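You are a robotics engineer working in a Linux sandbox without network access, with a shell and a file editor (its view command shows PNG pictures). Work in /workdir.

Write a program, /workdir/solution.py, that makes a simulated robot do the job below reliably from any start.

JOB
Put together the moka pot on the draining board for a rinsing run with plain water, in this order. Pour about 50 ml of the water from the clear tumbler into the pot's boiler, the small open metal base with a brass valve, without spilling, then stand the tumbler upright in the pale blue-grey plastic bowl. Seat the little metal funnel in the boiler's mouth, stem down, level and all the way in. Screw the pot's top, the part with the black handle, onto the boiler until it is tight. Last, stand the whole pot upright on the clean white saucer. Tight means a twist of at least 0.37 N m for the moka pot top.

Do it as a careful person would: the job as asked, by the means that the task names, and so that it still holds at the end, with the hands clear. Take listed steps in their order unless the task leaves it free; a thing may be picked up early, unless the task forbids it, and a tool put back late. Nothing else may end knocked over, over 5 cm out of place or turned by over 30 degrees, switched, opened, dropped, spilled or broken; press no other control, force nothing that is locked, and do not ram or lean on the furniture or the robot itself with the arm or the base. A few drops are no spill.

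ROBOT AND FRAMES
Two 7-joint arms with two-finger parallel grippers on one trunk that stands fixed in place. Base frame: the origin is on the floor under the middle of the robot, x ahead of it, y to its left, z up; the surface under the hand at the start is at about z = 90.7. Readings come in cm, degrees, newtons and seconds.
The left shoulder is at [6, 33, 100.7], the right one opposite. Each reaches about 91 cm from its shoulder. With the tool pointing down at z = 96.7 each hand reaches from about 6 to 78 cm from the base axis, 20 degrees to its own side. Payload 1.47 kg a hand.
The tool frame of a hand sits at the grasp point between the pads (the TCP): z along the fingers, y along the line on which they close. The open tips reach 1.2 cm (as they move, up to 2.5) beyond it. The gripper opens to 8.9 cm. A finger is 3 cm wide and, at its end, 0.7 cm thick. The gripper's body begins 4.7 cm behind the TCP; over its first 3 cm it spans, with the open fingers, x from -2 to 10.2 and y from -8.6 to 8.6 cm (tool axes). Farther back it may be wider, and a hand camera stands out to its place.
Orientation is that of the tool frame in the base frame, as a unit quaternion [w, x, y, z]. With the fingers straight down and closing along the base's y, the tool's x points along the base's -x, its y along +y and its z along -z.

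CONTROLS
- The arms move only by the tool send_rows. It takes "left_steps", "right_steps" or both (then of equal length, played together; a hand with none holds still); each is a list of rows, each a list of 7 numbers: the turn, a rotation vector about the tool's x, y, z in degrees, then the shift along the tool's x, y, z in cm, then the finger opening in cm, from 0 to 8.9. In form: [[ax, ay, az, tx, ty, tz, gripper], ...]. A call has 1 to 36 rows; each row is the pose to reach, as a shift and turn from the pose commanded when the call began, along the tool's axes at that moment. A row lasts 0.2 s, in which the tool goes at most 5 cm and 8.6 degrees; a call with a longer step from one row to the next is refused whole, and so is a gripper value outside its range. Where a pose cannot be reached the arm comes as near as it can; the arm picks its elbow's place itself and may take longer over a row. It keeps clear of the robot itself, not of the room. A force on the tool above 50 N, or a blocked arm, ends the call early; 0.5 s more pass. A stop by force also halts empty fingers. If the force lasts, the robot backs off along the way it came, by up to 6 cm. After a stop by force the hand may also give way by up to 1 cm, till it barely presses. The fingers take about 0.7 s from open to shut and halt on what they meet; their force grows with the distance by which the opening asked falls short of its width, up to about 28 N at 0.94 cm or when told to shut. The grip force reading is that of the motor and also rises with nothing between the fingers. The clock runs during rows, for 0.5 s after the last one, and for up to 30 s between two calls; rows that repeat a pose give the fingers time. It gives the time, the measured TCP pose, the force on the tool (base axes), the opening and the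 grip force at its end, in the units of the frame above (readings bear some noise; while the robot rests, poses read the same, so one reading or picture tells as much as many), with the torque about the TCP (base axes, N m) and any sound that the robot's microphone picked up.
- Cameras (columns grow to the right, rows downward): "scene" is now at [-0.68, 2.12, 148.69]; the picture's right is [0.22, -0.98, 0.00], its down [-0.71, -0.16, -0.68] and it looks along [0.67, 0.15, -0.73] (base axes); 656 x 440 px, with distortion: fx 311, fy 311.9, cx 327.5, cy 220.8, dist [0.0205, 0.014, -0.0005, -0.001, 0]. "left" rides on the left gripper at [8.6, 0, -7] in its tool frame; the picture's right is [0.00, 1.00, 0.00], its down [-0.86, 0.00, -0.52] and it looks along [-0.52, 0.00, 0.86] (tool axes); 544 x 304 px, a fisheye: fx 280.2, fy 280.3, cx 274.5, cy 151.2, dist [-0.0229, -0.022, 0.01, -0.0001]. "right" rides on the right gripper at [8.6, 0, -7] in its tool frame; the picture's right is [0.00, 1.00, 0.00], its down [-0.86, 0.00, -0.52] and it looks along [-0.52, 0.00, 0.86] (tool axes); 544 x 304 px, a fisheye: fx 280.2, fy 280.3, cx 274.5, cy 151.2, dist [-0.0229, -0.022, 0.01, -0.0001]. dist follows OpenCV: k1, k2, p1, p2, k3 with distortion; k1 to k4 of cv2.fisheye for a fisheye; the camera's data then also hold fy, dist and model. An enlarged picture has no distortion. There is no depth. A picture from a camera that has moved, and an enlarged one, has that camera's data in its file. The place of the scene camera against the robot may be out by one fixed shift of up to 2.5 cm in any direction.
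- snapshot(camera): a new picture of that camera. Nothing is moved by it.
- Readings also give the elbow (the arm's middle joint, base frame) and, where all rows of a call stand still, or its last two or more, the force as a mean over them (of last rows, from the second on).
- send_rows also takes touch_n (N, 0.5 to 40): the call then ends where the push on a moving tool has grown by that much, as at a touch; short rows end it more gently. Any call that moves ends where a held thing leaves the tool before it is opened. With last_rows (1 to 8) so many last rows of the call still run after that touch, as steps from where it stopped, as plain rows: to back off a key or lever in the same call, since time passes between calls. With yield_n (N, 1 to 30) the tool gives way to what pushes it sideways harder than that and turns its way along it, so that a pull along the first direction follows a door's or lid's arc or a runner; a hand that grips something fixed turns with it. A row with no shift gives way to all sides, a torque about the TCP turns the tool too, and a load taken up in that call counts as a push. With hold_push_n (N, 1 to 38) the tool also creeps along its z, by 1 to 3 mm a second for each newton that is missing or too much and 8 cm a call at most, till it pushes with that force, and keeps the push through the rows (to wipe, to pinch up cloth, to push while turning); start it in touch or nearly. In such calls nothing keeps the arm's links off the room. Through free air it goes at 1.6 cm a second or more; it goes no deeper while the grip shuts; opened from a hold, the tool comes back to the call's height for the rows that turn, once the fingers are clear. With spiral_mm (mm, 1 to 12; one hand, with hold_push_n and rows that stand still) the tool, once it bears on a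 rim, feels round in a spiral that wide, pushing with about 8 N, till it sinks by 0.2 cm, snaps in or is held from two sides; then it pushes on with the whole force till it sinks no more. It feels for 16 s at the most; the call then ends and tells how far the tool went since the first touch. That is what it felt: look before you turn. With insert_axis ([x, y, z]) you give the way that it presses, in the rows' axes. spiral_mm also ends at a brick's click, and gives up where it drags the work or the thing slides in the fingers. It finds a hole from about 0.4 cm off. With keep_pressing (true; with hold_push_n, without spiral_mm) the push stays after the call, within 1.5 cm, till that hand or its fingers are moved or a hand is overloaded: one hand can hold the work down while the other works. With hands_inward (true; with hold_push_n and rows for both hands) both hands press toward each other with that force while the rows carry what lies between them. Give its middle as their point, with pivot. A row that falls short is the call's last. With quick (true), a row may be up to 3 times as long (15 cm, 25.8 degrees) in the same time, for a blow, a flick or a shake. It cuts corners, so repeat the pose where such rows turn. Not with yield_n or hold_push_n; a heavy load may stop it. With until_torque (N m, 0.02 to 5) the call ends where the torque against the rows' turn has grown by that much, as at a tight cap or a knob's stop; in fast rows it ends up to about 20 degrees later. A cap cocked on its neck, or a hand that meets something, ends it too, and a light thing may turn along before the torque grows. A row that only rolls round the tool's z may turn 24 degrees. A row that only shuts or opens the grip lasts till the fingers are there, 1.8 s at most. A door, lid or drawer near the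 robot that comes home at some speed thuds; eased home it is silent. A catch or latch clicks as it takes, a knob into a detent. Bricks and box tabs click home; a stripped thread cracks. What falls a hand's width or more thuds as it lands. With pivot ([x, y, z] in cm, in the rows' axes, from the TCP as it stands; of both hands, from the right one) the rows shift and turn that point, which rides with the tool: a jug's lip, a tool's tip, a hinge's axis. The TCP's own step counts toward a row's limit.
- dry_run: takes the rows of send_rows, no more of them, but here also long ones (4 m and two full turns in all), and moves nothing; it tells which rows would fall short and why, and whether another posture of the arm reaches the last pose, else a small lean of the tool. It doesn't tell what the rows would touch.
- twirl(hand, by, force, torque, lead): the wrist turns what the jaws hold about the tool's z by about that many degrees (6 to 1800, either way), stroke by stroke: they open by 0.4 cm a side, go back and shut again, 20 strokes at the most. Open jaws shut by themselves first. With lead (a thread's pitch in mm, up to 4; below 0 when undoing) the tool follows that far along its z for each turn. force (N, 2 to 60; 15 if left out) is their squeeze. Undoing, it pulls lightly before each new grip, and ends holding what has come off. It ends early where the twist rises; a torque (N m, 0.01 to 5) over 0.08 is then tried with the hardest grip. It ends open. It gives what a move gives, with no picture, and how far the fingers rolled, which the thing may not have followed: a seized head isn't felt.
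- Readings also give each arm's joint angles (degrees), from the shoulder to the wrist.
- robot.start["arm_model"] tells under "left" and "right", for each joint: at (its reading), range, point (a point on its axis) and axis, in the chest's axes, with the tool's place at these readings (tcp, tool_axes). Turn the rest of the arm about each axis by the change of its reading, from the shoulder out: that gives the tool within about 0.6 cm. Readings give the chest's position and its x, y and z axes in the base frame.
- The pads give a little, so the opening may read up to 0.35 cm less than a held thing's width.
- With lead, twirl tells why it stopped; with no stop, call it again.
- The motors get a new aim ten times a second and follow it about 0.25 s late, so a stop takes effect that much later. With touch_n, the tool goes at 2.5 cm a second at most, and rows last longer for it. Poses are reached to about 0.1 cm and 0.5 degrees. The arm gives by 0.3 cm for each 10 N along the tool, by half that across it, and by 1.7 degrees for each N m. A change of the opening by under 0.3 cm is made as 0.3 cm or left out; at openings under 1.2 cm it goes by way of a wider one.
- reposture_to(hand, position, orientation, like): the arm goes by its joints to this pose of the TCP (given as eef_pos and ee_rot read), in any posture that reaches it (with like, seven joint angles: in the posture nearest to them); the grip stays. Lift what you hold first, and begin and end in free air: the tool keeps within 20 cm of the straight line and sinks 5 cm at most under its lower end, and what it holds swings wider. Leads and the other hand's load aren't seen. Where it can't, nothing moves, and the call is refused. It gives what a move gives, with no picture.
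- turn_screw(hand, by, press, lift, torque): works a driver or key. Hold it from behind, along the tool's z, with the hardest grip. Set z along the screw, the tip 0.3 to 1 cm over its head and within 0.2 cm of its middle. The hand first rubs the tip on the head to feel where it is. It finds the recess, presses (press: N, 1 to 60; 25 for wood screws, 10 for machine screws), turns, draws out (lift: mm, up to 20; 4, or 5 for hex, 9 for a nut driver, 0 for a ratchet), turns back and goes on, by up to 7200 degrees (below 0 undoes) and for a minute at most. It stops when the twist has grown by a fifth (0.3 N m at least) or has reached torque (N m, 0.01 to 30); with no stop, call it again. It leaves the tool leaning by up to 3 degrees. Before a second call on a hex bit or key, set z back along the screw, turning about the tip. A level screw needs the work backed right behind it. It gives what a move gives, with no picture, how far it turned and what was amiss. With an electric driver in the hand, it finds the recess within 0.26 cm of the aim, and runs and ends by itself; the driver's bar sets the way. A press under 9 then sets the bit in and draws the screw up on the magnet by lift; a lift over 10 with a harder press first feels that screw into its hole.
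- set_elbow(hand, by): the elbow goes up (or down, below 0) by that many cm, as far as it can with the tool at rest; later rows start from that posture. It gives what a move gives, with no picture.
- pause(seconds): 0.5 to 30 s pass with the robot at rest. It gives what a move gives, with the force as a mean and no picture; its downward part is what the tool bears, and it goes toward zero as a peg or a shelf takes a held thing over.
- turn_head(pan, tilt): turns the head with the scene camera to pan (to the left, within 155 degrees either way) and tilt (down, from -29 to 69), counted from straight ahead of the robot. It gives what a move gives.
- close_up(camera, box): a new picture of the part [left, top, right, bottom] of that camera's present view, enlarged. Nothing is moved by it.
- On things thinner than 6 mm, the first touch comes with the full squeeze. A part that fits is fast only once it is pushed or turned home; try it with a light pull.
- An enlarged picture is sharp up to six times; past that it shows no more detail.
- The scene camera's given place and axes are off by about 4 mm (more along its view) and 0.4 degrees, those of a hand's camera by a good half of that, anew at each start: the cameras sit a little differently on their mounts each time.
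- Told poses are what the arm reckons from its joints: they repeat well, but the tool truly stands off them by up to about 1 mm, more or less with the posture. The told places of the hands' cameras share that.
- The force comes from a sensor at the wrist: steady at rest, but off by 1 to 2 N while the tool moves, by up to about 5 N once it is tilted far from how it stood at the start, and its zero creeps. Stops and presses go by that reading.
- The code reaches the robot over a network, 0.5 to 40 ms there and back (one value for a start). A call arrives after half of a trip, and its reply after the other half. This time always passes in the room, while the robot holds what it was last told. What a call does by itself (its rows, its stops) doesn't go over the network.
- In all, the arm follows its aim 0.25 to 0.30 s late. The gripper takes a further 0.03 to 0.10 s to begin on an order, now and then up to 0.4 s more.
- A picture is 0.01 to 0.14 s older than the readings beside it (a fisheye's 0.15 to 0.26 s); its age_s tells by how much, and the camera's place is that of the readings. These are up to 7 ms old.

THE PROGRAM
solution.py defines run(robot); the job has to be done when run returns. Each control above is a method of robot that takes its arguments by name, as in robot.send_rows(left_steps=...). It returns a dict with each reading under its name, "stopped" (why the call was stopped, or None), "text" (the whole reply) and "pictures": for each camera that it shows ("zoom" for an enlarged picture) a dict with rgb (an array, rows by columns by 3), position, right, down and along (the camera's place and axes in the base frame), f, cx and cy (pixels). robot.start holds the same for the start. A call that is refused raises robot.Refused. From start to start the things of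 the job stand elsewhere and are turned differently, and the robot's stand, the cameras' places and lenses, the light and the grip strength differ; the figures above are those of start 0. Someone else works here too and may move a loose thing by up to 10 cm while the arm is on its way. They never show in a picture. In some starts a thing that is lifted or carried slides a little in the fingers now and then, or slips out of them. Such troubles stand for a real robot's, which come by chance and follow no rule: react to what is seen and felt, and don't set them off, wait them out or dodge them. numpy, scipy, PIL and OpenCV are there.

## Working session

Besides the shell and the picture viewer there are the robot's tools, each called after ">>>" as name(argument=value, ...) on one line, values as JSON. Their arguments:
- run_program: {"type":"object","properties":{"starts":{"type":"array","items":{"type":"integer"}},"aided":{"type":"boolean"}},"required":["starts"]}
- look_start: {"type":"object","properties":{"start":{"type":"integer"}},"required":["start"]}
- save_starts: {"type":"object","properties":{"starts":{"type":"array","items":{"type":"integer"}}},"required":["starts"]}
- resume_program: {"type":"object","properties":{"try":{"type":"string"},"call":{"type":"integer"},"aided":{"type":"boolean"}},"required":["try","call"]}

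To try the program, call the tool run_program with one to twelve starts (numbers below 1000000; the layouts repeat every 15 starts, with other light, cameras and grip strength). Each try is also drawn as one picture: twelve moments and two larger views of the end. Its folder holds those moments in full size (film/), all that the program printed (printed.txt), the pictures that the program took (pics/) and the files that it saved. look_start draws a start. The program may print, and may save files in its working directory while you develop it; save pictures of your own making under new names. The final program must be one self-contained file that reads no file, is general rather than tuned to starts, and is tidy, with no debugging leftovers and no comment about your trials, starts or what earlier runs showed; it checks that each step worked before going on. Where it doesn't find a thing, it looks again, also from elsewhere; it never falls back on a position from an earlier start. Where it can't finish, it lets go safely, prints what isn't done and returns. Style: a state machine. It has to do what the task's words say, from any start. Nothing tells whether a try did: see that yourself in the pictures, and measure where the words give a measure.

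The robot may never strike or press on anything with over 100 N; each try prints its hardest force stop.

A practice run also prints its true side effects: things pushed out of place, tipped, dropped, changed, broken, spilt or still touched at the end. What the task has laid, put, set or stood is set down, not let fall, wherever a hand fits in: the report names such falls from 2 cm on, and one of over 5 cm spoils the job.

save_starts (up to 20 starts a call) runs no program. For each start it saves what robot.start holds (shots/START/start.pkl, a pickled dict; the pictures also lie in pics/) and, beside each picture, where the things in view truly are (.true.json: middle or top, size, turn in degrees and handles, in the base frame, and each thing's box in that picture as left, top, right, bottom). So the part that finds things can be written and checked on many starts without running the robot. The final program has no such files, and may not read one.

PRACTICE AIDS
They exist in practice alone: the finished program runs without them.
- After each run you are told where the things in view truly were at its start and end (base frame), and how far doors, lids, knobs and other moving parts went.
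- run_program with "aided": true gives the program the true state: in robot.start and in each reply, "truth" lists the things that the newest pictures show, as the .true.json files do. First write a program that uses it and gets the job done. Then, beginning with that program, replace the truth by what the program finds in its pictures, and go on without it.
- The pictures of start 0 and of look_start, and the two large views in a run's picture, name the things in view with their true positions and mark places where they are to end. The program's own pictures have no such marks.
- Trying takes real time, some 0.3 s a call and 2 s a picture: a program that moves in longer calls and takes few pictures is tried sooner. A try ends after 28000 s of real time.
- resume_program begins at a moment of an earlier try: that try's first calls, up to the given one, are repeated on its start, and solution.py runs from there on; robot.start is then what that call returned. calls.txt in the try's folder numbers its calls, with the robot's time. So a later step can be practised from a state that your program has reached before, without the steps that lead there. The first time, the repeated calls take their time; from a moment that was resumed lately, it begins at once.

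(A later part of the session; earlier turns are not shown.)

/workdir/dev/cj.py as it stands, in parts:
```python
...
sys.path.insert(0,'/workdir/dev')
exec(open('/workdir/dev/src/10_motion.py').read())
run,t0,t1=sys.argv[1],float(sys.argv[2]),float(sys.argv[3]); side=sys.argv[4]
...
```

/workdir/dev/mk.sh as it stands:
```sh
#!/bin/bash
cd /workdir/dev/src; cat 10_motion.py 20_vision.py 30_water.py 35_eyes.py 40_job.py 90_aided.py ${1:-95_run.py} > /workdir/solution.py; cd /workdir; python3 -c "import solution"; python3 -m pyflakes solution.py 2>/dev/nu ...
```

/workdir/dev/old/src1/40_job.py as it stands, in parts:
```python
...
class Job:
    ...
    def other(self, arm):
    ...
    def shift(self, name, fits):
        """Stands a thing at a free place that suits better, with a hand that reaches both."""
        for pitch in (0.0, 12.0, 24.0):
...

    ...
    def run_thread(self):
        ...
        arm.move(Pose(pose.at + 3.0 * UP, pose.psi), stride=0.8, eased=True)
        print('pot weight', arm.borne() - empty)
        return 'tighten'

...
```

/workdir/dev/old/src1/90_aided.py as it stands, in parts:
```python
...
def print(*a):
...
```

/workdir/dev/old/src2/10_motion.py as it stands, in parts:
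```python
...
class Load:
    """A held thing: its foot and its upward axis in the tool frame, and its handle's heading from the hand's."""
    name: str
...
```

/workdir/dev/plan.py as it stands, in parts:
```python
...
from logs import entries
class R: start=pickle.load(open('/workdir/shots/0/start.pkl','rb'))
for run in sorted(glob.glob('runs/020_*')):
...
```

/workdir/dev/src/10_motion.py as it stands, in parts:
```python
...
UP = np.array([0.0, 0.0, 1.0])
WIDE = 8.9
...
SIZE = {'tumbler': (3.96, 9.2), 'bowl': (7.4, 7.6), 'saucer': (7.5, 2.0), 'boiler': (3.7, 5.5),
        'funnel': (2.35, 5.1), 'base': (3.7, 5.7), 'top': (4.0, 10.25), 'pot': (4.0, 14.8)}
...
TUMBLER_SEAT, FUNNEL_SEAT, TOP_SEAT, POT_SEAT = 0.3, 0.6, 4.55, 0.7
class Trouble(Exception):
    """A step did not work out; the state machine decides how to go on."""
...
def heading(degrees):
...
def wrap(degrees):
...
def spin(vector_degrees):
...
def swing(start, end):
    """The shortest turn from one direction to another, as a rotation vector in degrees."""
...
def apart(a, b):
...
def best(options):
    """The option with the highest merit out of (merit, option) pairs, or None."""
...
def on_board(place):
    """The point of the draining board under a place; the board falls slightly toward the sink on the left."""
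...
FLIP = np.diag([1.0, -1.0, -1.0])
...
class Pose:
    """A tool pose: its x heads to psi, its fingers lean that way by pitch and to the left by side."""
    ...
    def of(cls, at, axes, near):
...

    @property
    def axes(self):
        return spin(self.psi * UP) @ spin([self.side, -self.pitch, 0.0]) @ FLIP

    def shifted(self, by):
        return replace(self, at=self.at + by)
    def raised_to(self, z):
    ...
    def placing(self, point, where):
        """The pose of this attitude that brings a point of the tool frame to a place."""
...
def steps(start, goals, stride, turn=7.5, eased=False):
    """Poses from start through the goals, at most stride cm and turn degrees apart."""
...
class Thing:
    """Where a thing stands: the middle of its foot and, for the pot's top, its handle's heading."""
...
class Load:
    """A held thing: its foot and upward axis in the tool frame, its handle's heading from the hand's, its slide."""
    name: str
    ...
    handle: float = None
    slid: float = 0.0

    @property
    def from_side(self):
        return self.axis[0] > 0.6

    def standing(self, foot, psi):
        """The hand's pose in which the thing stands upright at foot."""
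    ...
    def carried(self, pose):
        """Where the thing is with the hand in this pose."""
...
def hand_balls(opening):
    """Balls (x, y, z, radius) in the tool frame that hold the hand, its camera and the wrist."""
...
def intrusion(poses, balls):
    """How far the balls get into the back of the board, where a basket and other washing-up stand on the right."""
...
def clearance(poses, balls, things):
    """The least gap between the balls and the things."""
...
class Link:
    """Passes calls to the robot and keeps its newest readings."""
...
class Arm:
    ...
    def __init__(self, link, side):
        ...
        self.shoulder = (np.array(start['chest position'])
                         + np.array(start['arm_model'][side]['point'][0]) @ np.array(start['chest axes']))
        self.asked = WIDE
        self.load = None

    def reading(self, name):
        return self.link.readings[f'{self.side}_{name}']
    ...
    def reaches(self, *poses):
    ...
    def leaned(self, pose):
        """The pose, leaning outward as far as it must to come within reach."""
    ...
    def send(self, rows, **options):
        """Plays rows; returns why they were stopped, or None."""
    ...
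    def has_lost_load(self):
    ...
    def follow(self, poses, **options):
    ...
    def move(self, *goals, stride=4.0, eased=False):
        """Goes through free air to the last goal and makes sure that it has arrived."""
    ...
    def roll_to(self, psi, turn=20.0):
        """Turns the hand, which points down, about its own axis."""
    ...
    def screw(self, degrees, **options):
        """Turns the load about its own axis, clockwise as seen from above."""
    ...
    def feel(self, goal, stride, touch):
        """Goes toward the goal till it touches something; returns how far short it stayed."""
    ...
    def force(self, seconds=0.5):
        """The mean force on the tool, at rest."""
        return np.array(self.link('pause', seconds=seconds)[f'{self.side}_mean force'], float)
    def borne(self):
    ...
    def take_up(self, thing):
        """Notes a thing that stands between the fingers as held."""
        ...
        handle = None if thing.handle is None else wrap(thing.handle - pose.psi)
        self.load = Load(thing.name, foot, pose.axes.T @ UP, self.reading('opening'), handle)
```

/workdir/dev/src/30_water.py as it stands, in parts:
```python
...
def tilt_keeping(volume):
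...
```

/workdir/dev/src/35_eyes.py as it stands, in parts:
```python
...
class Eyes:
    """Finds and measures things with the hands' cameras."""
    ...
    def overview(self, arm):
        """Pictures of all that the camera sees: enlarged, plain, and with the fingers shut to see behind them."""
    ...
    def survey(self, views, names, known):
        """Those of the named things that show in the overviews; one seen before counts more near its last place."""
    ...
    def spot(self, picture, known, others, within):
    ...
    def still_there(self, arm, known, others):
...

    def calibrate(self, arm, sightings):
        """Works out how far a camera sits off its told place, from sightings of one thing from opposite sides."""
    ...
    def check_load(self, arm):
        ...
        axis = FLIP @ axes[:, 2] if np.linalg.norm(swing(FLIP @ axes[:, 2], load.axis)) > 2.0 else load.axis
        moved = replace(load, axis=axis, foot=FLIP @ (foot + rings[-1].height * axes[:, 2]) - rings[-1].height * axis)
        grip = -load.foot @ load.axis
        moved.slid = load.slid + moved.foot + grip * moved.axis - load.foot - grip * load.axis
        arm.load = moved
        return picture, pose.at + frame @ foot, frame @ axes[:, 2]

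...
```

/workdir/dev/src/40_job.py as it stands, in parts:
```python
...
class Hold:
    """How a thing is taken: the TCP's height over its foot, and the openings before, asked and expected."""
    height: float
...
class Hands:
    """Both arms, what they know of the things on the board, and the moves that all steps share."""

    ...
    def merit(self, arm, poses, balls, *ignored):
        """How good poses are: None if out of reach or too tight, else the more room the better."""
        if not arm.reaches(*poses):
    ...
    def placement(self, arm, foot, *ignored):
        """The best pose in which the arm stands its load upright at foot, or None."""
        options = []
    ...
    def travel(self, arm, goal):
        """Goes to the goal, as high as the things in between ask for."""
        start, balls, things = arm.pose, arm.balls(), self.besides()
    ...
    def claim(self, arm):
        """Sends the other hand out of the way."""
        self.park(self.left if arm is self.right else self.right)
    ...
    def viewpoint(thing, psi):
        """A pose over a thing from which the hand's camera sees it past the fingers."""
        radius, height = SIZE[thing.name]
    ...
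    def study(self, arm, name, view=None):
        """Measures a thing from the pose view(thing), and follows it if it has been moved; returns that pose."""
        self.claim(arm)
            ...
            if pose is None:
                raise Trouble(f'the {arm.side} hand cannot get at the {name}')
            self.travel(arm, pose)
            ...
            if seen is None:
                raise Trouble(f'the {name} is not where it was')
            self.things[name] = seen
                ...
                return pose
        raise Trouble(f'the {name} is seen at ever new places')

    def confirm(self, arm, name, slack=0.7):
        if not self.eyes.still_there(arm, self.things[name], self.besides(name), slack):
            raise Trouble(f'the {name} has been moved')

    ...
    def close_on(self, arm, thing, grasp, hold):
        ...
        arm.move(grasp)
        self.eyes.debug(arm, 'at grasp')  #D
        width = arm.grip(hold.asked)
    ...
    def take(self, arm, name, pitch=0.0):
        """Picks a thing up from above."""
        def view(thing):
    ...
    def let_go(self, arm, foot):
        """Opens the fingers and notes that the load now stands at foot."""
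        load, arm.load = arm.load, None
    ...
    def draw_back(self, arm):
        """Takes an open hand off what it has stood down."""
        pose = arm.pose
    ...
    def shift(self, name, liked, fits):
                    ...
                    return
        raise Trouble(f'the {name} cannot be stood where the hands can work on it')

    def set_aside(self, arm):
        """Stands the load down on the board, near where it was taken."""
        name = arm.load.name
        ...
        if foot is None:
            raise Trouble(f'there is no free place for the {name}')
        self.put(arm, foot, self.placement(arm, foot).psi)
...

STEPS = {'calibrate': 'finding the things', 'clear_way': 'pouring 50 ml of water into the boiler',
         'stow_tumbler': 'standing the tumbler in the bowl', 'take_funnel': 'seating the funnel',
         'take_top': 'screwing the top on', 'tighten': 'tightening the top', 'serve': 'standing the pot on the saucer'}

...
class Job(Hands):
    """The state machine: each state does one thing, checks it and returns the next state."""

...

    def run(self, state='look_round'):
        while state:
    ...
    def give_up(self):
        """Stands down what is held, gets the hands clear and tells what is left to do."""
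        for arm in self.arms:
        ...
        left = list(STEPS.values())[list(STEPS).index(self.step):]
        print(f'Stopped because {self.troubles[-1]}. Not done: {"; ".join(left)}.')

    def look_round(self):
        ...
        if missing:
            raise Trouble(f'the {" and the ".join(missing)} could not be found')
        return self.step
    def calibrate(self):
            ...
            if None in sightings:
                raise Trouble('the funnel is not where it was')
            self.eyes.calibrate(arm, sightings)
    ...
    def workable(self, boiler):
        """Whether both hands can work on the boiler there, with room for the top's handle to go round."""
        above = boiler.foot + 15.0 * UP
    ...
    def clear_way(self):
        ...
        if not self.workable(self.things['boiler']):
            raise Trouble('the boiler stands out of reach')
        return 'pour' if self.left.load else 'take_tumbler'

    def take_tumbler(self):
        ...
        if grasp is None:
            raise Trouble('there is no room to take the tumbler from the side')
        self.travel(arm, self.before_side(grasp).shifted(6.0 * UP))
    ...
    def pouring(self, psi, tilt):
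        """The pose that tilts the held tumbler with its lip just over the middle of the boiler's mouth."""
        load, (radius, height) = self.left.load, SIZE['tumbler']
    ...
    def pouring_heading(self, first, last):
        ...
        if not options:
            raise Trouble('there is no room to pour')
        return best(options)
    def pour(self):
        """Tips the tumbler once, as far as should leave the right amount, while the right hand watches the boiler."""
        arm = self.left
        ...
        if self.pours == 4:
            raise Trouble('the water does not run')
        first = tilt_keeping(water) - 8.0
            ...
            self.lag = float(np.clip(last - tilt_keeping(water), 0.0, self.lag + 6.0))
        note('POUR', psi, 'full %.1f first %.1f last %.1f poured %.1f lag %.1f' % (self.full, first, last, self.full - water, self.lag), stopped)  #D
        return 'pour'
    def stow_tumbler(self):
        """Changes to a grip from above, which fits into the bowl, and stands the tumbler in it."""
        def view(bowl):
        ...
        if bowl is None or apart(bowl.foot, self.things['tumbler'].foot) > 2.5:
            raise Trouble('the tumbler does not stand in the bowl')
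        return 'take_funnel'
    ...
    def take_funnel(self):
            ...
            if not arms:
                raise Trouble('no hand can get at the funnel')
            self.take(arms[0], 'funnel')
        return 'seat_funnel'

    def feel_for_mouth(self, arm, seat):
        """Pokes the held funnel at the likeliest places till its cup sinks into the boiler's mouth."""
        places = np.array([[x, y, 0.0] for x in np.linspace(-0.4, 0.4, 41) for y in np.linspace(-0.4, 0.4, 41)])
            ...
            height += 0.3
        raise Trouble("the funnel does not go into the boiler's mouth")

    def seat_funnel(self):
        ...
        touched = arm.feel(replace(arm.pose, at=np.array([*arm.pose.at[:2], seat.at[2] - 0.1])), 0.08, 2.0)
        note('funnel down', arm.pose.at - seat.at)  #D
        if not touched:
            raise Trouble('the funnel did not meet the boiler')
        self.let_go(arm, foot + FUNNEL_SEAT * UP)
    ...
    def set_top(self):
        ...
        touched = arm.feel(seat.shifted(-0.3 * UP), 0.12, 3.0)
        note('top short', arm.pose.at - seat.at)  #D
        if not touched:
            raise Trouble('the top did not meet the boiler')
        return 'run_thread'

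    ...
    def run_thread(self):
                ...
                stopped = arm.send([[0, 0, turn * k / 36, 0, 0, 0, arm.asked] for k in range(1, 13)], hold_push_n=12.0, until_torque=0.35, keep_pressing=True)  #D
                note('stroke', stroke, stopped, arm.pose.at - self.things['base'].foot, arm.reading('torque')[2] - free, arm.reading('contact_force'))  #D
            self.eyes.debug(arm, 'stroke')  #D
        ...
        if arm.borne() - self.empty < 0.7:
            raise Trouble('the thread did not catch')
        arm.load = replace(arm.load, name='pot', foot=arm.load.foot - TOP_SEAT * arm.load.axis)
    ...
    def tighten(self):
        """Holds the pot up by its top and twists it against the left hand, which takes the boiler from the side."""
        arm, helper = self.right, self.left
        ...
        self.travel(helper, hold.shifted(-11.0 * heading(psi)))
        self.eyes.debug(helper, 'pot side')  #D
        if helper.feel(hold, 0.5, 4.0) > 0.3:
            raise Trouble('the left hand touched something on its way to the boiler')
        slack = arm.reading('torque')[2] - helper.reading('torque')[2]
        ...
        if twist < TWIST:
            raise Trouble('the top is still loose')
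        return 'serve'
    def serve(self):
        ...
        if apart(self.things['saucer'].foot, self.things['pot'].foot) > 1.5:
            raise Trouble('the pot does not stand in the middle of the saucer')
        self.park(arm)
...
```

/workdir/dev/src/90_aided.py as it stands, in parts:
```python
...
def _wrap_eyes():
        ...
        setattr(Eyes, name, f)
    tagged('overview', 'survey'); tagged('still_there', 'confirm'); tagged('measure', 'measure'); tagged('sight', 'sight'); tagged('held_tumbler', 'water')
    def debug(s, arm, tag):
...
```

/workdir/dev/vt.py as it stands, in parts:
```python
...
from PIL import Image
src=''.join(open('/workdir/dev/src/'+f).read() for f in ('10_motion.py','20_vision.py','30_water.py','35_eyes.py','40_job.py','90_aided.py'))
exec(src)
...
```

```bash
cd /workdir/dev; python3 - <<'E'
def rep(a,b,cnt=1):
    global s
    assert s.count(a)>=1, a
    s=s.replace(a,b,cnt)
p='src/30_water.py'; s=open(p).read(); rep("< 0.08:","< 0.03:"); open(p,'w').write(s)
p='src/10_motion.py'; s=open(p).read()
rep('''its handle's heading from the hand's, its slide."""''','''and its handle's heading from the hand's."""''')
rep('''    slid: float = 0.0

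    @property
    def from_side(self):
        return self.axis[0] > 0.6
''','''
    @property
    def middle(self):
        return self.foot + SIZE[self.name][1] / 2 * self.axis
''')
rep('''        self.load = None

    def reading''','''        self.load = self.as_taken = None

    def reading''')
rep('''        self.load = Load(thing.name, foot, pose.axes.T @ UP, self.reading('opening'), handle)''','''        self.load = self.as_taken = Load(thing.name, foot, pose.axes.T @ UP, self.reading('opening'), handle)

    def slide(self):
        """How far the load has moved in the fingers since it was taken."""
        return float(np.linalg.norm(self.load.middle - self.as_taken.middle))''')
open(p,'w').write(s)
p='src/35_eyes.py'; s=open(p).read()
rep('''        moved = replace(load, axis=axis, foot=FLIP @ (foot + rings[-1].height * axes[:, 2]) - rings[-1].height * axis)
        grip = -load.foot @ load.axis
        moved.slid = load.slid + moved.foot + grip * moved.axis - load.foot - grip * load.axis
        arm.load = moved
''','''        arm.load = replace(load, axis=axis, foot=FLIP @ (foot + rings[-1].height * axes[:, 2]) - rings[-1].height * axis)
''')
open(p,'w').write(s)
E
cat > src/40_hands.py <<'E'


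# ---------------------------------------------------------------- planning and handling

@dataclass(frozen=True)
class Hold:
    """How a thing is taken: the TCP's height over its foot, and the openings before, asked and expected."""
    height: float
    before: float
    asked: float
    width: float


FROM_ABOVE = {'boiler': Hold(6.6, 7.2, 4.3, 4.95), 'base': Hold(6.6, 7.2, 4.3, 4.95),
              'funnel': Hold(6.55, 7.0, 0.0, 4.6), 'tumbler': Hold(7.8, WIDE, 0.0, 7.85),
              'top': Hold(6.0, WIDE, 0.0, 7.1), 'pot': Hold(6.0 + TOP_SEAT, WIDE, 0.0, 7.1)}

# The tumbler is poured from a grip that comes in aslant and stays a little short of its axis.
FROM_SIDE = Hold(5.6, WIDE, 0.0, 7.6)
SIDE_PITCH, SIDE_SHORT = 62.0, 0.9


class Hands:
    """Both arms, what they know of the things on the board, and the moves that all steps share."""

    def __init__(self, robot):
        self.link = Link(robot)
        self.left, self.right = self.arms = Arm(self.link, 'left'), Arm(self.link, 'right')
        self.eyes = Eyes(self.link)
        self.things = {}

    def holder(self, name):
        return next((arm for arm in self.arms if arm.load and arm.load.name == name), None)

    def besides(self, *names):
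        return [thing for name, thing in self.things.items() if name not in names and not self.holder(name)]

    def sits_in(self, name, other):
        return not self.holder(name) and apart(self.things[name].foot, self.things[other].foot) < 2.0

    # ---- choosing poses

    def merit(self, arm, poses, balls, *ignored, least=0.4):
        """How good poses are: None if out of reach or too tight, else the more room the better."""
        if not arm.reaches(*poses):
            return None
        room = clearance(poses, balls, self.besides(*ignored))
        return min(room, 3.0) - 0.4 * intrusion(poses, balls) if room >= least else None

    @staticmethod
    def backed_off(pose):
        """Where an open hand comes from and goes back to."""
        return pose.shifted(-8.0 * heading(pose.psi) + 4.0 * UP if pose.pitch > 40 else 7.0 * UP)

    def way_in(self, pose):
        return [self.backed_off(pose), *steps(self.backed_off(pose), [pose], 2.5)]

    def grasp_from_above(self, arm, thing, pitch=0.0):
        hold = FROM_ABOVE[thing.name]
        at = thing.foot + hold.height * UP
        outward = arm.outward(at)
        if thing.handle is None:
            headings = np.arange(-150, 151, 15) + outward
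        else:
            headings = [outward + wrap(thing.handle + turn - outward) for turn in (180, 0, 144, 216, 36, -36)]
        under = [other.name for other in self.besides() if apart(other.foot, thing.foot) < 2.0]
        options = []
        for psi in headings:
            grasp = Pose(at, psi, pitch)
            merit = self.merit(arm, [grasp], hand_balls(hold.before), thing.name, *under)
            if merit is not None:
                spout_ahead = thing.handle is not None and abs(wrap(psi - thing.handle)) > 170
                options.append((merit + spout_ahead - abs(psi - outward) / 200, grasp))
        return best(options)

    def grasp_from_side(self, thing, least=0.4):
        options = []
        for psi in range(-130, 91, 5):
            grasp = Pose(thing.foot + FROM_SIDE.height * UP - SIDE_SHORT * heading(psi), psi, SIDE_PITCH)
            merit = self.merit(self.left, self.way_in(grasp), hand_balls(WIDE), thing.name, least=least)
            if merit is not None:
                options.append((merit - abs(psi + 60) / 60, grasp))
        return best(options)

    def placement(self, arm, foot, *ignored):
        """The best pose in which the arm stands its load upright at foot, or None."""
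        options, balls = [], arm.balls(WIDE)
        for turn in range(-150, 151, 15):
            pose = arm.load.standing(foot, arm.outward(foot) + turn)
            if pose.pitch < 40 or -120 <= arm.sign * turn <= 90:
                merit = self.merit(arm, self.way_in(pose), balls, *ignored)
                if merit is not None:
                    options.append((merit - abs(pose.psi - arm.pose.psi) / 100, pose))
        return best(options)

    def free_spot(self, name, liked, fits, roomy=6.0):
        """A place between the things, near the liked one, at which the named thing fits its purpose."""
        thing = self.things[name]
        feet = np.array([other.foot[:2] for other in self.things.values()], np.float32)
        hull, spots = cv2.convexHull(feet), []
        for x in np.arange(max(37.0, feet[:, 0].min()), feet[:, 0].max() + 1, 1.0):
            for y in np.arange(feet[:, 1].min(), min(36.0, feet[:, 1].max() + 1), 1.0):
                if cv2.pointPolygonTest(hull, (float(x), float(y)), True) > -2.0:
                    foot = on_board([x, y])
                    room = clearance([Pose(foot, 0.0)], [(0, 0, 0, SIZE[name][0])], self.besides(name))
                    if room > 2.0:
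                        spots.append((min(room, roomy) - apart(foot, liked) / 4, foot))
        for _, foot in sorted(spots, key=lambda spot: -spot[0]):
            if fits(Thing(name, foot, thing.handle)):
                return foot
        return None

    # ---- moving about

    def travel(self, arm, goal):
        """Goes to the goal, as high as the things in between ask for."""
        start, balls, things = arm.pose, arm.balls(), self.besides()
        for z in np.arange(101.5, 135.0):
            ends = start.raised_to(z), goal.raised_to(z)
            way = [arm.leaned(pose) for pose in [ends[0], *steps(ends[0], ends[1:], 2.0)]]
            if clearance(way, balls, things) >= (1.2 if arm.load else 2.0):
                break
        arm.move(*ends, goal, stride=2.5 if arm.load else 4.5, eased=arm.load is not None)

    def park(self, arm):
        """Empties a hand and sends it off to its side."""
        if arm.load:
            self.set_aside(arm)
        at = np.array([30.0, arm.sign * 50.0, 122.0])
        if apart(arm.pose.at, at) > 1.0:
            self.travel(arm, Pose(at, -arm.sign * 10.0))

    def claim(self, arm):
        """Sends the other hand out of the way."""
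        self.park(self.left if arm is self.right else self.right)

    # ---- looking

    @staticmethod
    def viewpoint(thing, psi):
        """A pose over a thing from which the hand's camera sees it past the fingers."""
        radius, height = SIZE[thing.name]
        return Pose(thing.foot + (height + 4.0 + 1.5 * radius) * UP - 3.5 * heading(psi), psi)

    def study(self, arm, name, view=None):
        """Measures a thing from the pose view(thing), and follows it if it has been moved; returns that pose."""
        self.claim(arm)
        for _ in range(4):
            known = self.things[name]
            pose = view(known) if view else self.viewpoint(known, arm.outward(known.foot))
            if pose is None:
                raise Trouble(f'the {arm.side} hand cannot get at the {name}')
            self.travel(arm, pose)
            seen = self.eyes.measure(arm, known, self.besides(name))
            if seen is None:
                raise Trouble(f'the {name} is not where it was')
            self.things[name] = seen
            if apart(seen.foot, known.foot) < 1.2 and (seen.handle is None or abs(wrap(seen.handle - known.handle)) < 16):
                return pose
        raise Trouble(f'the {name} is seen at ever new places')

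    def confirm(self, arm, name):
        if not self.eyes.still_there(arm, self.things[name], self.besides(name)):
            raise Trouble(f'the {name} has been moved')

    # ---- taking and putting

    def close_on(self, arm, name, grasp, hold):
        """Feels its way to the grasp and shuts the fingers on the thing."""
        self.confirm(arm, name)
        if arm.feel(grasp, 0.5, 4.0) > 0.3:
            raise Trouble(f'the hand touched something on its way to the {name}')
        arm.move(grasp)
        self.eyes.debug(arm, 'at grasp')  #D
        width = arm.grip(hold.asked)
        if abs(width - hold.width) > 0.35:
            arm.grip(hold.before)
            raise Trouble(f'the fingers met {width:.1f} cm, not the {name}')
        arm.take_up(self.things[name])

    def lift(self, arm, by=1.5):
        arm.move(arm.pose.shifted(by * UP), stride=0.6, eased=True)
        self.eyes.debug(arm, 'lifted')  #D

    def take(self, arm, name, pitch=0.0):
        """Picks a thing up from above."""
        def view(thing):
            grasp = self.grasp_from_above(arm, thing, pitch)
            return grasp and self.viewpoint(thing, grasp.psi)

        hold = FROM_ABOVE[name]
        arm.grip(hold.before)
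        psi = self.study(arm, name, view).psi
        thing = self.things[name]
        if thing.handle is not None:
            psi += wrap(10 * (thing.handle - psi)) / 10
        grasp = Pose(thing.foot + hold.height * UP, psi, pitch)
        arm.move(grasp.shifted(4.5 * UP), stride=2.5)
        self.close_on(arm, name, grasp, hold)
        self.lift(arm)

    def hover(self, arm, foot, psi, height):
        """Brings the load over foot, allowing for how it sits in the fingers now; returns the pose that stands it there."""
        arm.move(arm.load.standing(foot + height * UP, psi), stride=1.5, eased=True)
        self.eyes.check_load(arm)
        pose = arm.load.standing(foot, psi)
        arm.move(pose.shifted(height * UP), stride=1.0)
        self.eyes.debug(arm, 'hover')  #D
        return pose

    def let_go(self, arm, foot):
        """Opens the fingers and notes that the load now stands at foot."""
        load, arm.load = arm.load, None
        self.things[load.name] = Thing(load.name, foot, load.carried(arm.pose).handle)
        arm.grip(FROM_ABOVE[load.name].before)

    def draw_back(self, arm):
        """Takes an open hand off what it has stood down."""
        pose = self.backed_off(arm.pose)
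        arm.move(pose, pose.shifted(6.0 * UP * (pose.pitch > 40)), stride=2.0)

    def stand(self, arm, foot, psi, on=None):
        """Lowers the load from just above till it rests at foot, and takes the hand off it."""
        pose = self.hover(arm, foot, psi, 2.2)
        if on:
            self.confirm(arm, on)
        short = arm.feel(pose.shifted(-1.0 * UP), 0.12, 2.0)
        note('lower', arm.load.name, short - 1.0)  #D
        if abs(short - 1.0) > 0.6:
            raise Trouble(f'the {arm.load.name} did not come to rest where it should')
        self.let_go(arm, foot)
        self.draw_back(arm)

    def put(self, arm, foot):
        psi = (self.placement(arm, foot) or arm.pose).psi
        self.travel(arm, arm.load.standing(foot + 2.2 * UP, psi))
        self.stand(arm, foot, psi)

    def set_aside(self, arm):
        """Stands the load down on the board, near where it was taken."""
        name = arm.load.name
        self.claim(arm)
        foot = self.free_spot(name, self.things[name].foot, lambda moved: self.placement(arm, moved.foot), 3.0)
        if foot is None:
            raise Trouble(f'there is no free place for the {name}')
        self.put(arm, foot)

    def shift(self, name, liked, fits):
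        """Stands a thing at a free place that suits better, with a hand that reaches both."""
        for pitch in (0.0, 12.0, 24.0):
            for arm in self.arms:
                if not self.grasp_from_above(arm, self.things[name], pitch):
                    continue
                foot = self.free_spot(name, liked, lambda moved: fits(moved) and self.grasp_from_above(arm, moved, pitch))
                if foot is not None:
                    note('SHIFT', name, arm.side, pitch, self.things[name].foot, foot)  #D
                    if arm.load:
                        self.set_aside(arm)
                        return self.shift(name, liked, fits)
                    self.take(arm, name, pitch)
                    return self.put(arm, foot)
        raise Trouble(f'the {name} cannot be stood where the hands can work on it')
E
git mv 2>/dev/null; mv src/40_job.py old/40_job_prev.py
cat > src/50_job.py <<'E'


# ---------------------------------------------------------------- the job

WANTED_ML = 50.0
TWIST = 0.52
THREAD_TURN = 880.0

# The states at which the job's steps begin, and begin again after a trouble.
STEPS = {'calibrate': 'finding the things', 'clear_way': 'pouring 50 ml of water into the boiler',
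         'stow_tumbler': 'standing the tumbler in the bowl', 'take_funnel': 'seating the funnel',
         'take_top': 'screwing the top on', 'tighten': 'tightening the top', 'serve': 'standing the pot on the saucer'}
TRIES = 6

# The places (x, y to the hand's side, z) and pitches from which the board is looked over, in turn.
LOOKOUTS = [(37.0, 17.0, 130.0, 46.0), (44.0, 24.0, 126.0, 36.0), (36.0, 14.0, 122.0, 52.0)]


class Job(Hands):
    """The state machine: each state does one thing, checks it and returns the next state."""

    def __init__(self, robot):
        super().__init__(robot)
        self.step, self.troubles, self.looks = 'calibrate', [], 0
        self.full, self.lag, self.pours = None, 2.0, 0
        self.turned = 0.0

    def run(self, state='look_round'):
        while state:
            note('==', state, self.link.readings['time_s'])  #D
            if state in STEPS and state != self.step:
                self.step, self.troubles, self.looks = state, [], 0
            try:
                state = getattr(self, state)()
            except Trouble as trouble:
                note('TROUBLE', trouble)  #D
                self.eyes.debug(None, 'trouble')  #D
                self.troubles.append(str(trouble))
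                state = 'recover' if len(self.troubles) < TRIES else 'give_up'

    # ---- troubles

    def back_off(self, arm):
        """Gets a hand clear of whatever it was at; tells whether it has lost what it held."""
        lost = arm.has_lost_load()
        if lost:
            thing, arm.load = arm.load.carried(arm.pose), None
            self.things[thing.name] = Thing(thing.name, on_board(thing.foot), thing.handle)
        if arm.load:
            pose = arm.pose.raised_to(min(arm.pose.at[2] + 5.0, 108.0))
            arm.move(pose, replace(arm.load.standing(pose.at, pose.psi), at=pose.at), stride=1.5, eased=True)
        elif arm.pose.at[2] < 112.0:
            arm.grip(min(arm.reading('opening') + 2.0, WIDE))
            self.draw_back(arm)
        return lost

    def recover(self):
        """Tries the step again: at once after a first small trouble, else after a new look at everything."""
        lost = [self.back_off(arm) for arm in self.arms]
        if self.step != 'calibrate' and len(self.troubles) == 1 and not any(lost):
            return self.step
        for arm in sorted(self.arms, key=lambda arm: arm.load is not None):
            self.park(arm)
        return 'look_round'

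    def give_up(self):
        """Stands down what is held, gets the hands clear and tells what is left to do."""
        for arm in self.arms:
            with suppress(Trouble):
                self.back_off(arm)
                self.park(arm)
            if arm.load:
                with suppress(Trouble):
                    arm.feel(arm.pose.shifted(-30.0 * UP), 0.3, 3.0)
                    self.let_go(arm, arm.load.carried(arm.pose).foot)
                    self.draw_back(arm)
        left = list(STEPS.values())[list(STEPS).index(self.step):]
        print(f'Stopped because {self.troubles[-1]}. Not done: {"; ".join(left)}.')

    # ---- finding things

    def look_round(self):
        x, y, z, pitch = LOOKOUTS[self.looks % len(LOOKOUTS)]
        self.looks += 1
        views = []
        for arm in self.arms:
            self.travel(arm, Pose(np.array([x, arm.sign * y, z]), 0.0, pitch))
            views.append(self.eyes.overview(arm))
        if self.step == 'calibrate':
            names = ['bowl', 'saucer', 'tumbler', 'top', 'boiler', 'funnel']
        else:
            names = [thing.name for thing in self.besides() if thing.foot[2] < on_board(thing.foot)[2] + 0.2]
        self.things.update(self.eyes.survey(views, names, self.things))
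        missing = [name for name in names if name not in self.things]
        if missing:
            raise Trouble(f'the {" and the ".join(missing)} could not be found')
        return self.step

    def calibrate(self):
        for arm in (self.right, self.left):
            self.claim(arm)
            funnel, sightings = self.things['funnel'], []
            for turn in (-90, 90):
                self.travel(arm, self.viewpoint(funnel, arm.outward(funnel.foot) + turn))
                sightings.append(self.eyes.sight(arm, funnel, self.besides('funnel')))
            if None in sightings:
                raise Trouble('the funnel is not where it was')
            self.eyes.calibrate(arm, sightings)
        return 'clear_way'

    # ---- the water

    def workable(self, boiler):
        """Whether both hands can work on the boiler there, with room for the top's handle to go round."""
        above = boiler.foot + 15.0 * UP
        return (all(arm.reaches(Pose(above, arm.outward(above))) for arm in self.arms)
                and apart(boiler.foot, self.things['bowl'].foot) > 15.0)

    def make_workable(self, name):
        if not self.workable(self.things[name]):
            self.shift(name, (43.0, 5.0), self.workable)

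    def clear_way(self):
        if self.left.load:
            self.set_aside(self.left)
        self.make_workable('boiler')
        self.study(self.left, 'boiler')
        if not self.workable(self.things['boiler']):
            raise Trouble('the boiler stands out of reach')
        return 'take_tumbler'

    def take_tumbler(self):
        arm = self.left
        arm.grip(WIDE)
        self.study(arm, 'tumbler')
        if self.grasp_from_side(self.things['tumbler']) is None:
            self.shift('tumbler', (45.0, 25.0), lambda moved: self.grasp_from_side(moved, 1.5))
            self.study(arm, 'tumbler')
        grasp = self.grasp_from_side(self.things['tumbler'])
        if grasp is None:
            raise Trouble('there is no room to take the tumbler from the side')
        self.travel(arm, self.backed_off(grasp).shifted(6.0 * UP))
        arm.move(self.backed_off(grasp), stride=2.5)
        self.close_on(arm, 'tumbler', grasp, FROM_SIDE)
        self.lift(arm)
        return 'pour'

    def pouring(self, psi, tilt):
        """The pose that tilts the held tumbler with its lip just over the middle of the boiler's mouth."""
        load, (radius, height) = self.left.load, SIZE['tumbler']
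        over = 0.6 + 2.5 / math.tan(math.radians(max(tilt, 15) + 3))
        where = self.things['boiler'].foot + (SIZE['boiler'][1] + over) * UP + 0.2 * heading(psi)
        upright = load.standing(where, psi).axes
        lip = load.foot + height * load.axis + radius * heading(psi) @ upright
        return Pose.of(where, spin(tilt * heading(psi + 90)) @ upright, psi).placing(lip, where)

    def pouring_heading(self, first, last):
        options = []
        for psi in range(-130, 61, 10):
            poses = [self.pouring(psi, tilt) for tilt in np.linspace(first, last, 4)]
            poses.append(self.pouring(psi, 0).raised_to(poses[0].at[2] + 6.0))
            merit = self.merit(self.left, poses, self.left.balls(), 'boiler')
            if merit is not None:
                options.append((merit - abs(psi + 60) / 60, psi))
        if not options:
            raise Trouble('there is no room to pour')
        return best(options)

    def pour(self):
        """Tips the tumbler once, as far as should leave the right amount, while the right hand watches the boiler."""
        arm = self.left
        water = self.eyes.water(arm)
        self.full = self.full or water
        if self.full - water > WANTED_ML - 5.0:
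            return 'stow_tumbler'
        if self.pours == 5:
            raise Trouble('the water does not run')
        if arm.slide() > 0.7:
            raise Trouble('the tumbler has slid in the fingers')
        first = tilt_keeping(water) - 9.0
        last = min(tilt_keeping(self.full - WANTED_ML) + self.lag, 88.0)
        psi = self.pouring_heading(first, last)
        self.travel(self.right, Pose(self.things['boiler'].foot + 27.0 * heading(-100) + 25.0 * UP, -100.0, -12.0))
        ready = self.pouring(psi, first).shifted(2.0 * UP)
        upright = self.pouring(psi, 0).raised_to(ready.at[2] + 4.0)
        self.travel(arm, upright)
        arm.move(ready, stride=1.5, eased=True)
        self.eyes.check_load(arm)
        arm.move(self.pouring(psi, first), stride=1.0)
        self.eyes.debug(arm, 'ready')  #D
        self.confirm(self.right, 'boiler')
        tilts = [*np.linspace(first, last, 21)[1:], *[last] * 10, *np.linspace(last, first, 7)[1:]]
        poses = [self.pouring(psi, tilt) for tilt in tilts]
        self.pours += 1
        stopped = arm.follow(poses)
        self.eyes.debug(arm, 'poured')  #D
        arm.move(ready, upright, stride=1.5, eased=True)
        water = self.eyes.water(arm)
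        if not stopped:
            reached = np.linalg.norm(swing(UP, poses[20].axes @ arm.load.axis))
            self.lag = float(np.clip(reached - tilt_keeping(water), 0.0, self.lag + 6.0))
        note('POUR', psi, 'full %.1f first %.1f last %.1f poured %.1f lag %.1f' % (self.full, first, last, self.full - water, self.lag), stopped)  #D
        return 'pour'

    def stow_tumbler(self):
        """Changes to a grip from above, which fits into the bowl, and stands the tumbler in it."""
        def view(bowl):
            pose = self.placement(arm, bowl.foot + TUMBLER_SEAT * UP, 'bowl')
            return pose and pose.shifted(9.5 * UP)

        arm = self.left
        if arm.load and arm.pose.pitch > 40:
            self.set_aside(arm)
        if arm.load is None:
            self.study(arm, 'bowl')
            self.take(arm, 'tumbler', pitch=15.0)
        psi = self.study(arm, 'bowl', view).psi
        self.stand(arm, self.things['bowl'].foot + TUMBLER_SEAT * UP, psi)
        self.study(arm, 'tumbler')
        bowl = self.eyes.measure(arm, self.things['bowl'], [])
        if bowl is None or apart(bowl.foot, self.things['tumbler'].foot) > 2.5:
            raise Trouble('the tumbler does not stand in the bowl')
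        return 'take_funnel'

    # ---- the funnel

    def take_funnel(self):
        funnel = self.things['funnel']
        if self.sits_in('funnel', 'boiler'):
            if funnel.foot[2] - self.things['boiler'].foot[2] < FUNNEL_SEAT + 1.0:
                return 'press_funnel'
        else:
            self.make_workable('boiler')
        if not self.holder('funnel'):
            arms = [arm for arm in (self.right, self.left) if self.grasp_from_above(arm, self.things['funnel'])]
            if not arms:
                raise Trouble('no hand can get at the funnel')
            self.take(arms[0], 'funnel')
        return 'seat_funnel'

    def feel_for_mouth(self, arm, seat):
        """Pokes the held funnel at the likeliest places till its cup sinks into the boiler's mouth."""
        places = np.array([[x, y, 0.0] for x in np.linspace(-0.4, 0.4, 41) for y in np.linspace(-0.4, 0.4, 41)])
        belief = -0.5 * (places ** 2).sum(1) / 0.15 ** 2
        height = 2.4
        for _ in range(16):
            aim = seat.shifted(places[belief.argmax()])
            arm.follow([arm.pose.raised_to(seat.at[2] + height), aim.shifted(height * UP)])
            free = arm.force()
            arm.feel(aim.shifted(0.9 * UP), 0.06, 1.2)
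            height = arm.pose.at[2] - seat.at[2]
            note('  poke', aim.at - seat.at, arm.pose.at - seat.at)  #D
            if height > 1.15:
                arm.send([[0, 0, 0, 0, 0, 0, arm.asked]] * 5, hold_push_n=2.0)
                note('     press', arm.pose.at - seat.at, arm.reading('mean force') - free)  #D
            if arm.pose.at[2] - seat.at[2] < max(1.15, height - 0.2):
                return
            push = (arm.reading('mean force') - free) * [1, 1, 0]
            ways = (seat.at + places - arm.pose.at) * [1, 1, 0]
            lengths = np.linalg.norm(ways, axis=1) + 1e-6
            belief += ways @ push / lengths * 2.5 / max(1.0, np.linalg.norm(push) / 0.6)
            belief -= 3.0 * np.exp(-(lengths / 0.08) ** 4)
            height += 0.3
        raise Trouble("the funnel does not go into the boiler's mouth")

    def seat_funnel(self):
        def view(boiler):
            pose = self.placement(arm, boiler.foot + FUNNEL_SEAT * UP, 'boiler')
            return pose and pose.shifted(7.5 * UP - 3.5 * heading(pose.psi))

        arm = self.holder('funnel')
        psi = self.study(arm, 'boiler', view).psi
        foot = self.things['boiler'].foot + FUNNEL_SEAT * UP
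        arm.move(arm.load.standing(foot + 6.0 * UP, psi), stride=1.5)
        seat = self.hover(arm, foot, psi, 3.0)
        self.feel_for_mouth(arm, seat)
        if not arm.feel(arm.pose.shifted((seat.at[2] - 0.3 - arm.pose.at[2]) * UP), 0.08, 2.0):
            raise Trouble('the funnel did not meet the boiler')
        note('funnel down', arm.pose.at - seat.at)  #D
        self.let_go(arm, foot)
        self.draw_back(arm)
        return 'press_funnel'

    def press_funnel(self):
        """Presses the funnel's rim with both fingertips, which also feel whether it lies flush on the boiler."""
        def view(thing):
            grasp = self.grasp_from_above(arm, thing)
            return grasp and self.viewpoint(thing, grasp.psi)

        arm = min(self.arms, key=lambda arm: apart(arm.pose.at, self.things['boiler'].foot))
        self.things['base'] = replace(self.things['boiler'], name='base')
        try:
            psi = self.study(arm, 'base', view).psi
        finally:
            foot = self.things.pop('base').foot
        arm.grip(3.4)
        flange = Pose(foot + 8.15 * UP, psi)
        arm.move(flange.shifted(3.5 * UP), stride=2.0)
        proud = arm.feel(flange.shifted(-0.6 * UP), 0.1, 4.0 + 2.0 * len(self.troubles)) - 0.6
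        note('flange', proud)  #D
        self.draw_back(arm)
        self.eyes.debug(arm, 'pressed')  #D
        if abs(proud) > 0.25:
            self.things['funnel'] = Thing('funnel', foot + (FUNNEL_SEAT + max(proud, 0.0)) * UP)
            raise Trouble('the funnel does not lie flush on the boiler')
        self.things['base'] = Thing('base', foot)
        del self.things['funnel'], self.things['boiler']
        return 'take_top'

    # ---- the top

    def take_top(self):
        arm = self.right
        if self.sits_in('top', 'base'):
            self.study(arm, 'top')
            self.things['base'] = Thing('base', on_board(self.things['top'].foot))
            return 'run_thread'
        self.make_workable('base')
        if arm.load is None:
            if not self.grasp_from_above(arm, self.things['top']):
                self.shift('top', (52.0, -8.0), lambda moved: self.grasp_from_above(arm, moved))
            self.take(arm, 'top')
        return 'set_top'

    def top_height(self):
        """How far the held top is over its place on the boiler."""
        arm = self.right
        return arm.load.carried(arm.pose).foot[2] - self.things['base'].foot[2] - TOP_SEAT

    def stroke(self):
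        """Presses the top down and turns it as far as the wrist goes; only turns with its collar on the neck count."""
        arm = self.right
        turn = (arm.pose.psi - arm.outward(arm.pose.at) + arm.ROLL) / 3
        for _ in range(3):
            low = self.top_height() < 0.8
            stopped = arm.screw(turn, hold_push_n=12.0, until_torque=0.35, keep_pressing=True)
            note('stroke', turn, stopped, self.top_height(), arm.reading('torque')[2], arm.reading('contact_force'))  #D
            self.turned += turn * low
        self.eyes.debug(arm, 'stroke')  #D
        if self.top_height() > 0.8:
            raise Trouble('the top sits cocked on the boiler')

    def leave_top(self):
        """Lets the top stand on the boiler, which may have been dragged a little."""
        arm = self.right
        foot = on_board(arm.load.carried(arm.pose).foot)
        self.things['base'] = Thing('base', foot)
        self.let_go(arm, foot + TOP_SEAT * UP)

    def set_top(self):
        def view(base):
            psi = arm.outward(base.foot) + arm.ROLL
            return arm.load.standing(base.foot + (TOP_SEAT + 5.5) * UP - 4.5 * heading(psi), psi)

        arm = self.right
        psi = self.study(arm, 'base', view).psi
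        seat = self.hover(arm, self.things['base'].foot + TOP_SEAT * UP, psi, 3.0)
        if not arm.feel(seat.shifted(-0.4 * UP), 0.12, 3.0):
            raise Trouble('the top did not meet the boiler')
        note('top short', self.top_height())  #D
        self.turned = 0.0
        self.stroke()
        self.leave_top()
        return 'run_thread'

    def run_thread(self):
        """Turns the top on by one more stroke; after the last one, lifts it to feel that the boiler comes along."""
        arm, top = self.right, self.things['top']
        at = top.foot + FROM_ABOVE['top'].height * UP
        limit = arm.outward(at) + arm.ROLL + 1.0
        psi = limit - min((limit - top.handle - turn) % 360 for turn in (180, 0, 144, 216, 36, -36))
        arm.move(Pose(at + 4.5 * UP, arm.pose.psi), stride=2.0)
        arm.roll_to(psi)
        empty = arm.borne()
        self.close_on(arm, 'top', Pose(at, psi), FROM_ABOVE['top'])
        self.stroke()
        if self.turned < THREAD_TURN:
            self.leave_top()
            return 'run_thread'
        top = arm.load.carried(arm.pose)
        self.lift(arm, 3.0)
        note('pot weight', arm.borne() - empty)  #D
        if arm.borne() - empty < 2.0:
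            raise Trouble('the thread did not catch')
        arm.load = arm.as_taken = replace(arm.load, name='pot', foot=arm.load.foot - TOP_SEAT * arm.load.axis)
        self.things['pot'] = Thing('pot', on_board(top.foot), top.handle)
        del self.things['top'], self.things['base']
        return 'tighten'

    def tighten(self):
        """Holds the pot up by its top and twists it against the left hand, which takes the boiler from the side."""
        arm, helper = self.right, self.left
        if arm.load is None:
            self.take(arm, 'pot')
        self.claim(arm)
        foot, side = on_board([46.0, -3.0]) + 18.0 * UP, -55.0
        hold = Pose(foot + 1.3 * UP - 0.8 * heading(side), side, 90.0)
        before = hold.shifted(-11.0 * heading(side))
        helper.grip(WIDE)
        psi = next(turn for turn in np.arange(-arm.ROLL + 110, arm.ROLL, 5) + arm.outward(foot)
                   if 45 <= (side + 180 - turn - arm.load.handle) % 360 <= 200)
        self.travel(arm, arm.load.standing(foot, psi))
        self.travel(helper, before)
        self.hover(arm, foot, psi, 0.0)
        self.eyes.debug(helper, 'pot side')  #D
        if helper.feel(hold, 0.5, 4.0) > 0.3:
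            raise Trouble('the left hand touched something on its way to the boiler')
        slack = arm.reading('torque')[2] - helper.reading('torque')[2]
        width, twist = helper.grip(0.0), 0.0
        if abs(width - 6.85) > 0.5:
            raise Trouble(f'the left fingers met {width:.1f} cm, not the boiler')
        log = []  #D
        while twist < TWIST and psi - arm.pose.psi < 100:
            if arm.screw(float(np.clip((TWIST - twist) / 0.055, 3.0, 8.0))):
                raise Trouble('the wrist was stopped')
            twist = (arm.reading('torque')[2] - helper.reading('torque')[2] - slack) / 2
            log.append('%d:%.2f' % (psi - arm.pose.psi, twist))  #D
        note('TWIST', width, *log)  #D
        helper.grip(WIDE)
        helper.move(before, stride=2.5)
        self.park(helper)
        if twist < TWIST:
            raise Trouble('the top is still loose')
        return 'serve'

    def serve(self):
        def view(saucer):
            """A pose beside the saucer, from which the camera sees it past the pot."""
            options = []
            for psi in np.arange(-150, 151, 15) + arm.outward(saucer.foot):
                pose = arm.load.standing(saucer.foot + POT_SEAT * UP, psi)
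                for turn in (-90, 90):
                    beside = pose.shifted(3.5 * UP + 12.0 * heading(psi + turn))
                    merit = self.merit(arm, [pose, beside], arm.balls(WIDE), 'saucer')
                    if merit is not None:
                        options.append((merit - abs(psi - arm.pose.psi) / 200 - apart(beside.at, (45, 0)) / 10, beside))
            return best(options)

        arm = self.right
        if arm.load is None:
            self.take(arm, 'pot')
        psi = self.study(arm, 'saucer', view).psi
        foot = self.things['saucer'].foot + POT_SEAT * UP
        self.travel(arm, arm.load.standing(foot + 3.0 * UP, psi))
        self.stand(arm, foot, psi, on='saucer')
        self.study(arm, 'pot', lambda pot: self.viewpoint(pot, psi).shifted(3.0 * UP + 2.5 * heading(psi)))
        self.confirm(arm, 'saucer')
        if apart(self.things['saucer'].foot, self.things['pot'].foot) > 1.5:
            raise Trouble('the pot does not stand in the middle of the saucer')
        self.park(arm)
        return None
E
sed -i 's/40_job.py/40_hands.py 50_job.py/' mk.sh; sed -i "s/'40_job.py'/'40_hands.py','50_job.py'/" vt.py
sed -i "s/tagged('held_tumbler', 'water')/tagged('check_load', 'held')/" src/90_aided.py
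./mk.sh; awk 'length>120 && !/#D/' src/[1-5]*.py
```

```text
        return Thing(self.name, pose.at + pose.axes @ self.foot, None if self.handle is None else pose.psi + self.handle)
        self.rgb = cv2.GaussianBlur(np.asarray(data['rgb'], np.float32), (0, 0), 1.0 if self.bend is None else 0.6) + 8.0
        fits = [trace(inside, rings, *start, play / 2, 0.1) for start in (believed, search(inside, rings, *believed, play))]
        arm.load = replace(load, axis=axis, foot=FLIP @ (foot + rings[-1].height * axes[:, 2]) - rings[-1].height * axis)
            if apart(seen.foot, known.foot) < 1.2 and (seen.handle is None or abs(wrap(seen.handle - known.handle)) < 16):
        """Brings the load over foot, allowing for how it sits in the fingers now; returns the pose that stands it there."""
                foot = self.free_spot(name, liked, lambda moved: fits(moved) and self.grasp_from_above(arm, moved, pitch))
```

```bash
cd /workdir/dev; python3 - <<'E'
import pickle
S=pickle.load(open('/workdir/shots/0/start.pkl','rb')); print(S['arm_model']['right']['range'], S['arm_model']['left']['range'])
def rep(a,b,cnt=1):
    global s
    assert s.count(a)>=1, a
    s=s.replace(a,b,cnt)
p='src/50_job.py'; s=open(p).read()
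rep("arm.ROLL + 1.0","arm.ROLL + 3.0")
rep('''            self.things['funnel'] = Thing('funnel', foot + (FUNNEL''','''            self.things['boiler'] = Thing('boiler', foot)
            self.things['funnel'] = Thing('funnel', foot + (FUNNEL''')
open(p,'w').write(s)
E
python3 - <<'E'
import json
for s in (46,47,48,49,50,55,59):
    j=[json.loads(l).get('right_joint angles') for l in open(f'/workdir/runs/024_start{s}/calls.jsonl')]; j=[x[6] for x in j if x]; print(s,min(j),max(j),end='; ')
E
./mk.sh
```

```text
[[-175.0, 175.0], [-116.0, 118.0], [-175.0, 175.0], [-3.0, 181.0], [-175.0, 175.0], [-95.0, 178.0], [-175.0, 175.0]] [[-175.0, 175.0], [-116.0, 118.0], [-175.0, 175.0], [-3.0, 181.0], [-175.0, 175.0], [-95.0, 178.0], [-175.0, 175.0]]
46 -175.8 135.6; 47 -171.2 131.3; 48 -170.7 130.8; 49 -146.2 166.4; 50 -139.7 169.5; 55 -159.7 163.8; 59 -171.0 132.7; 
```

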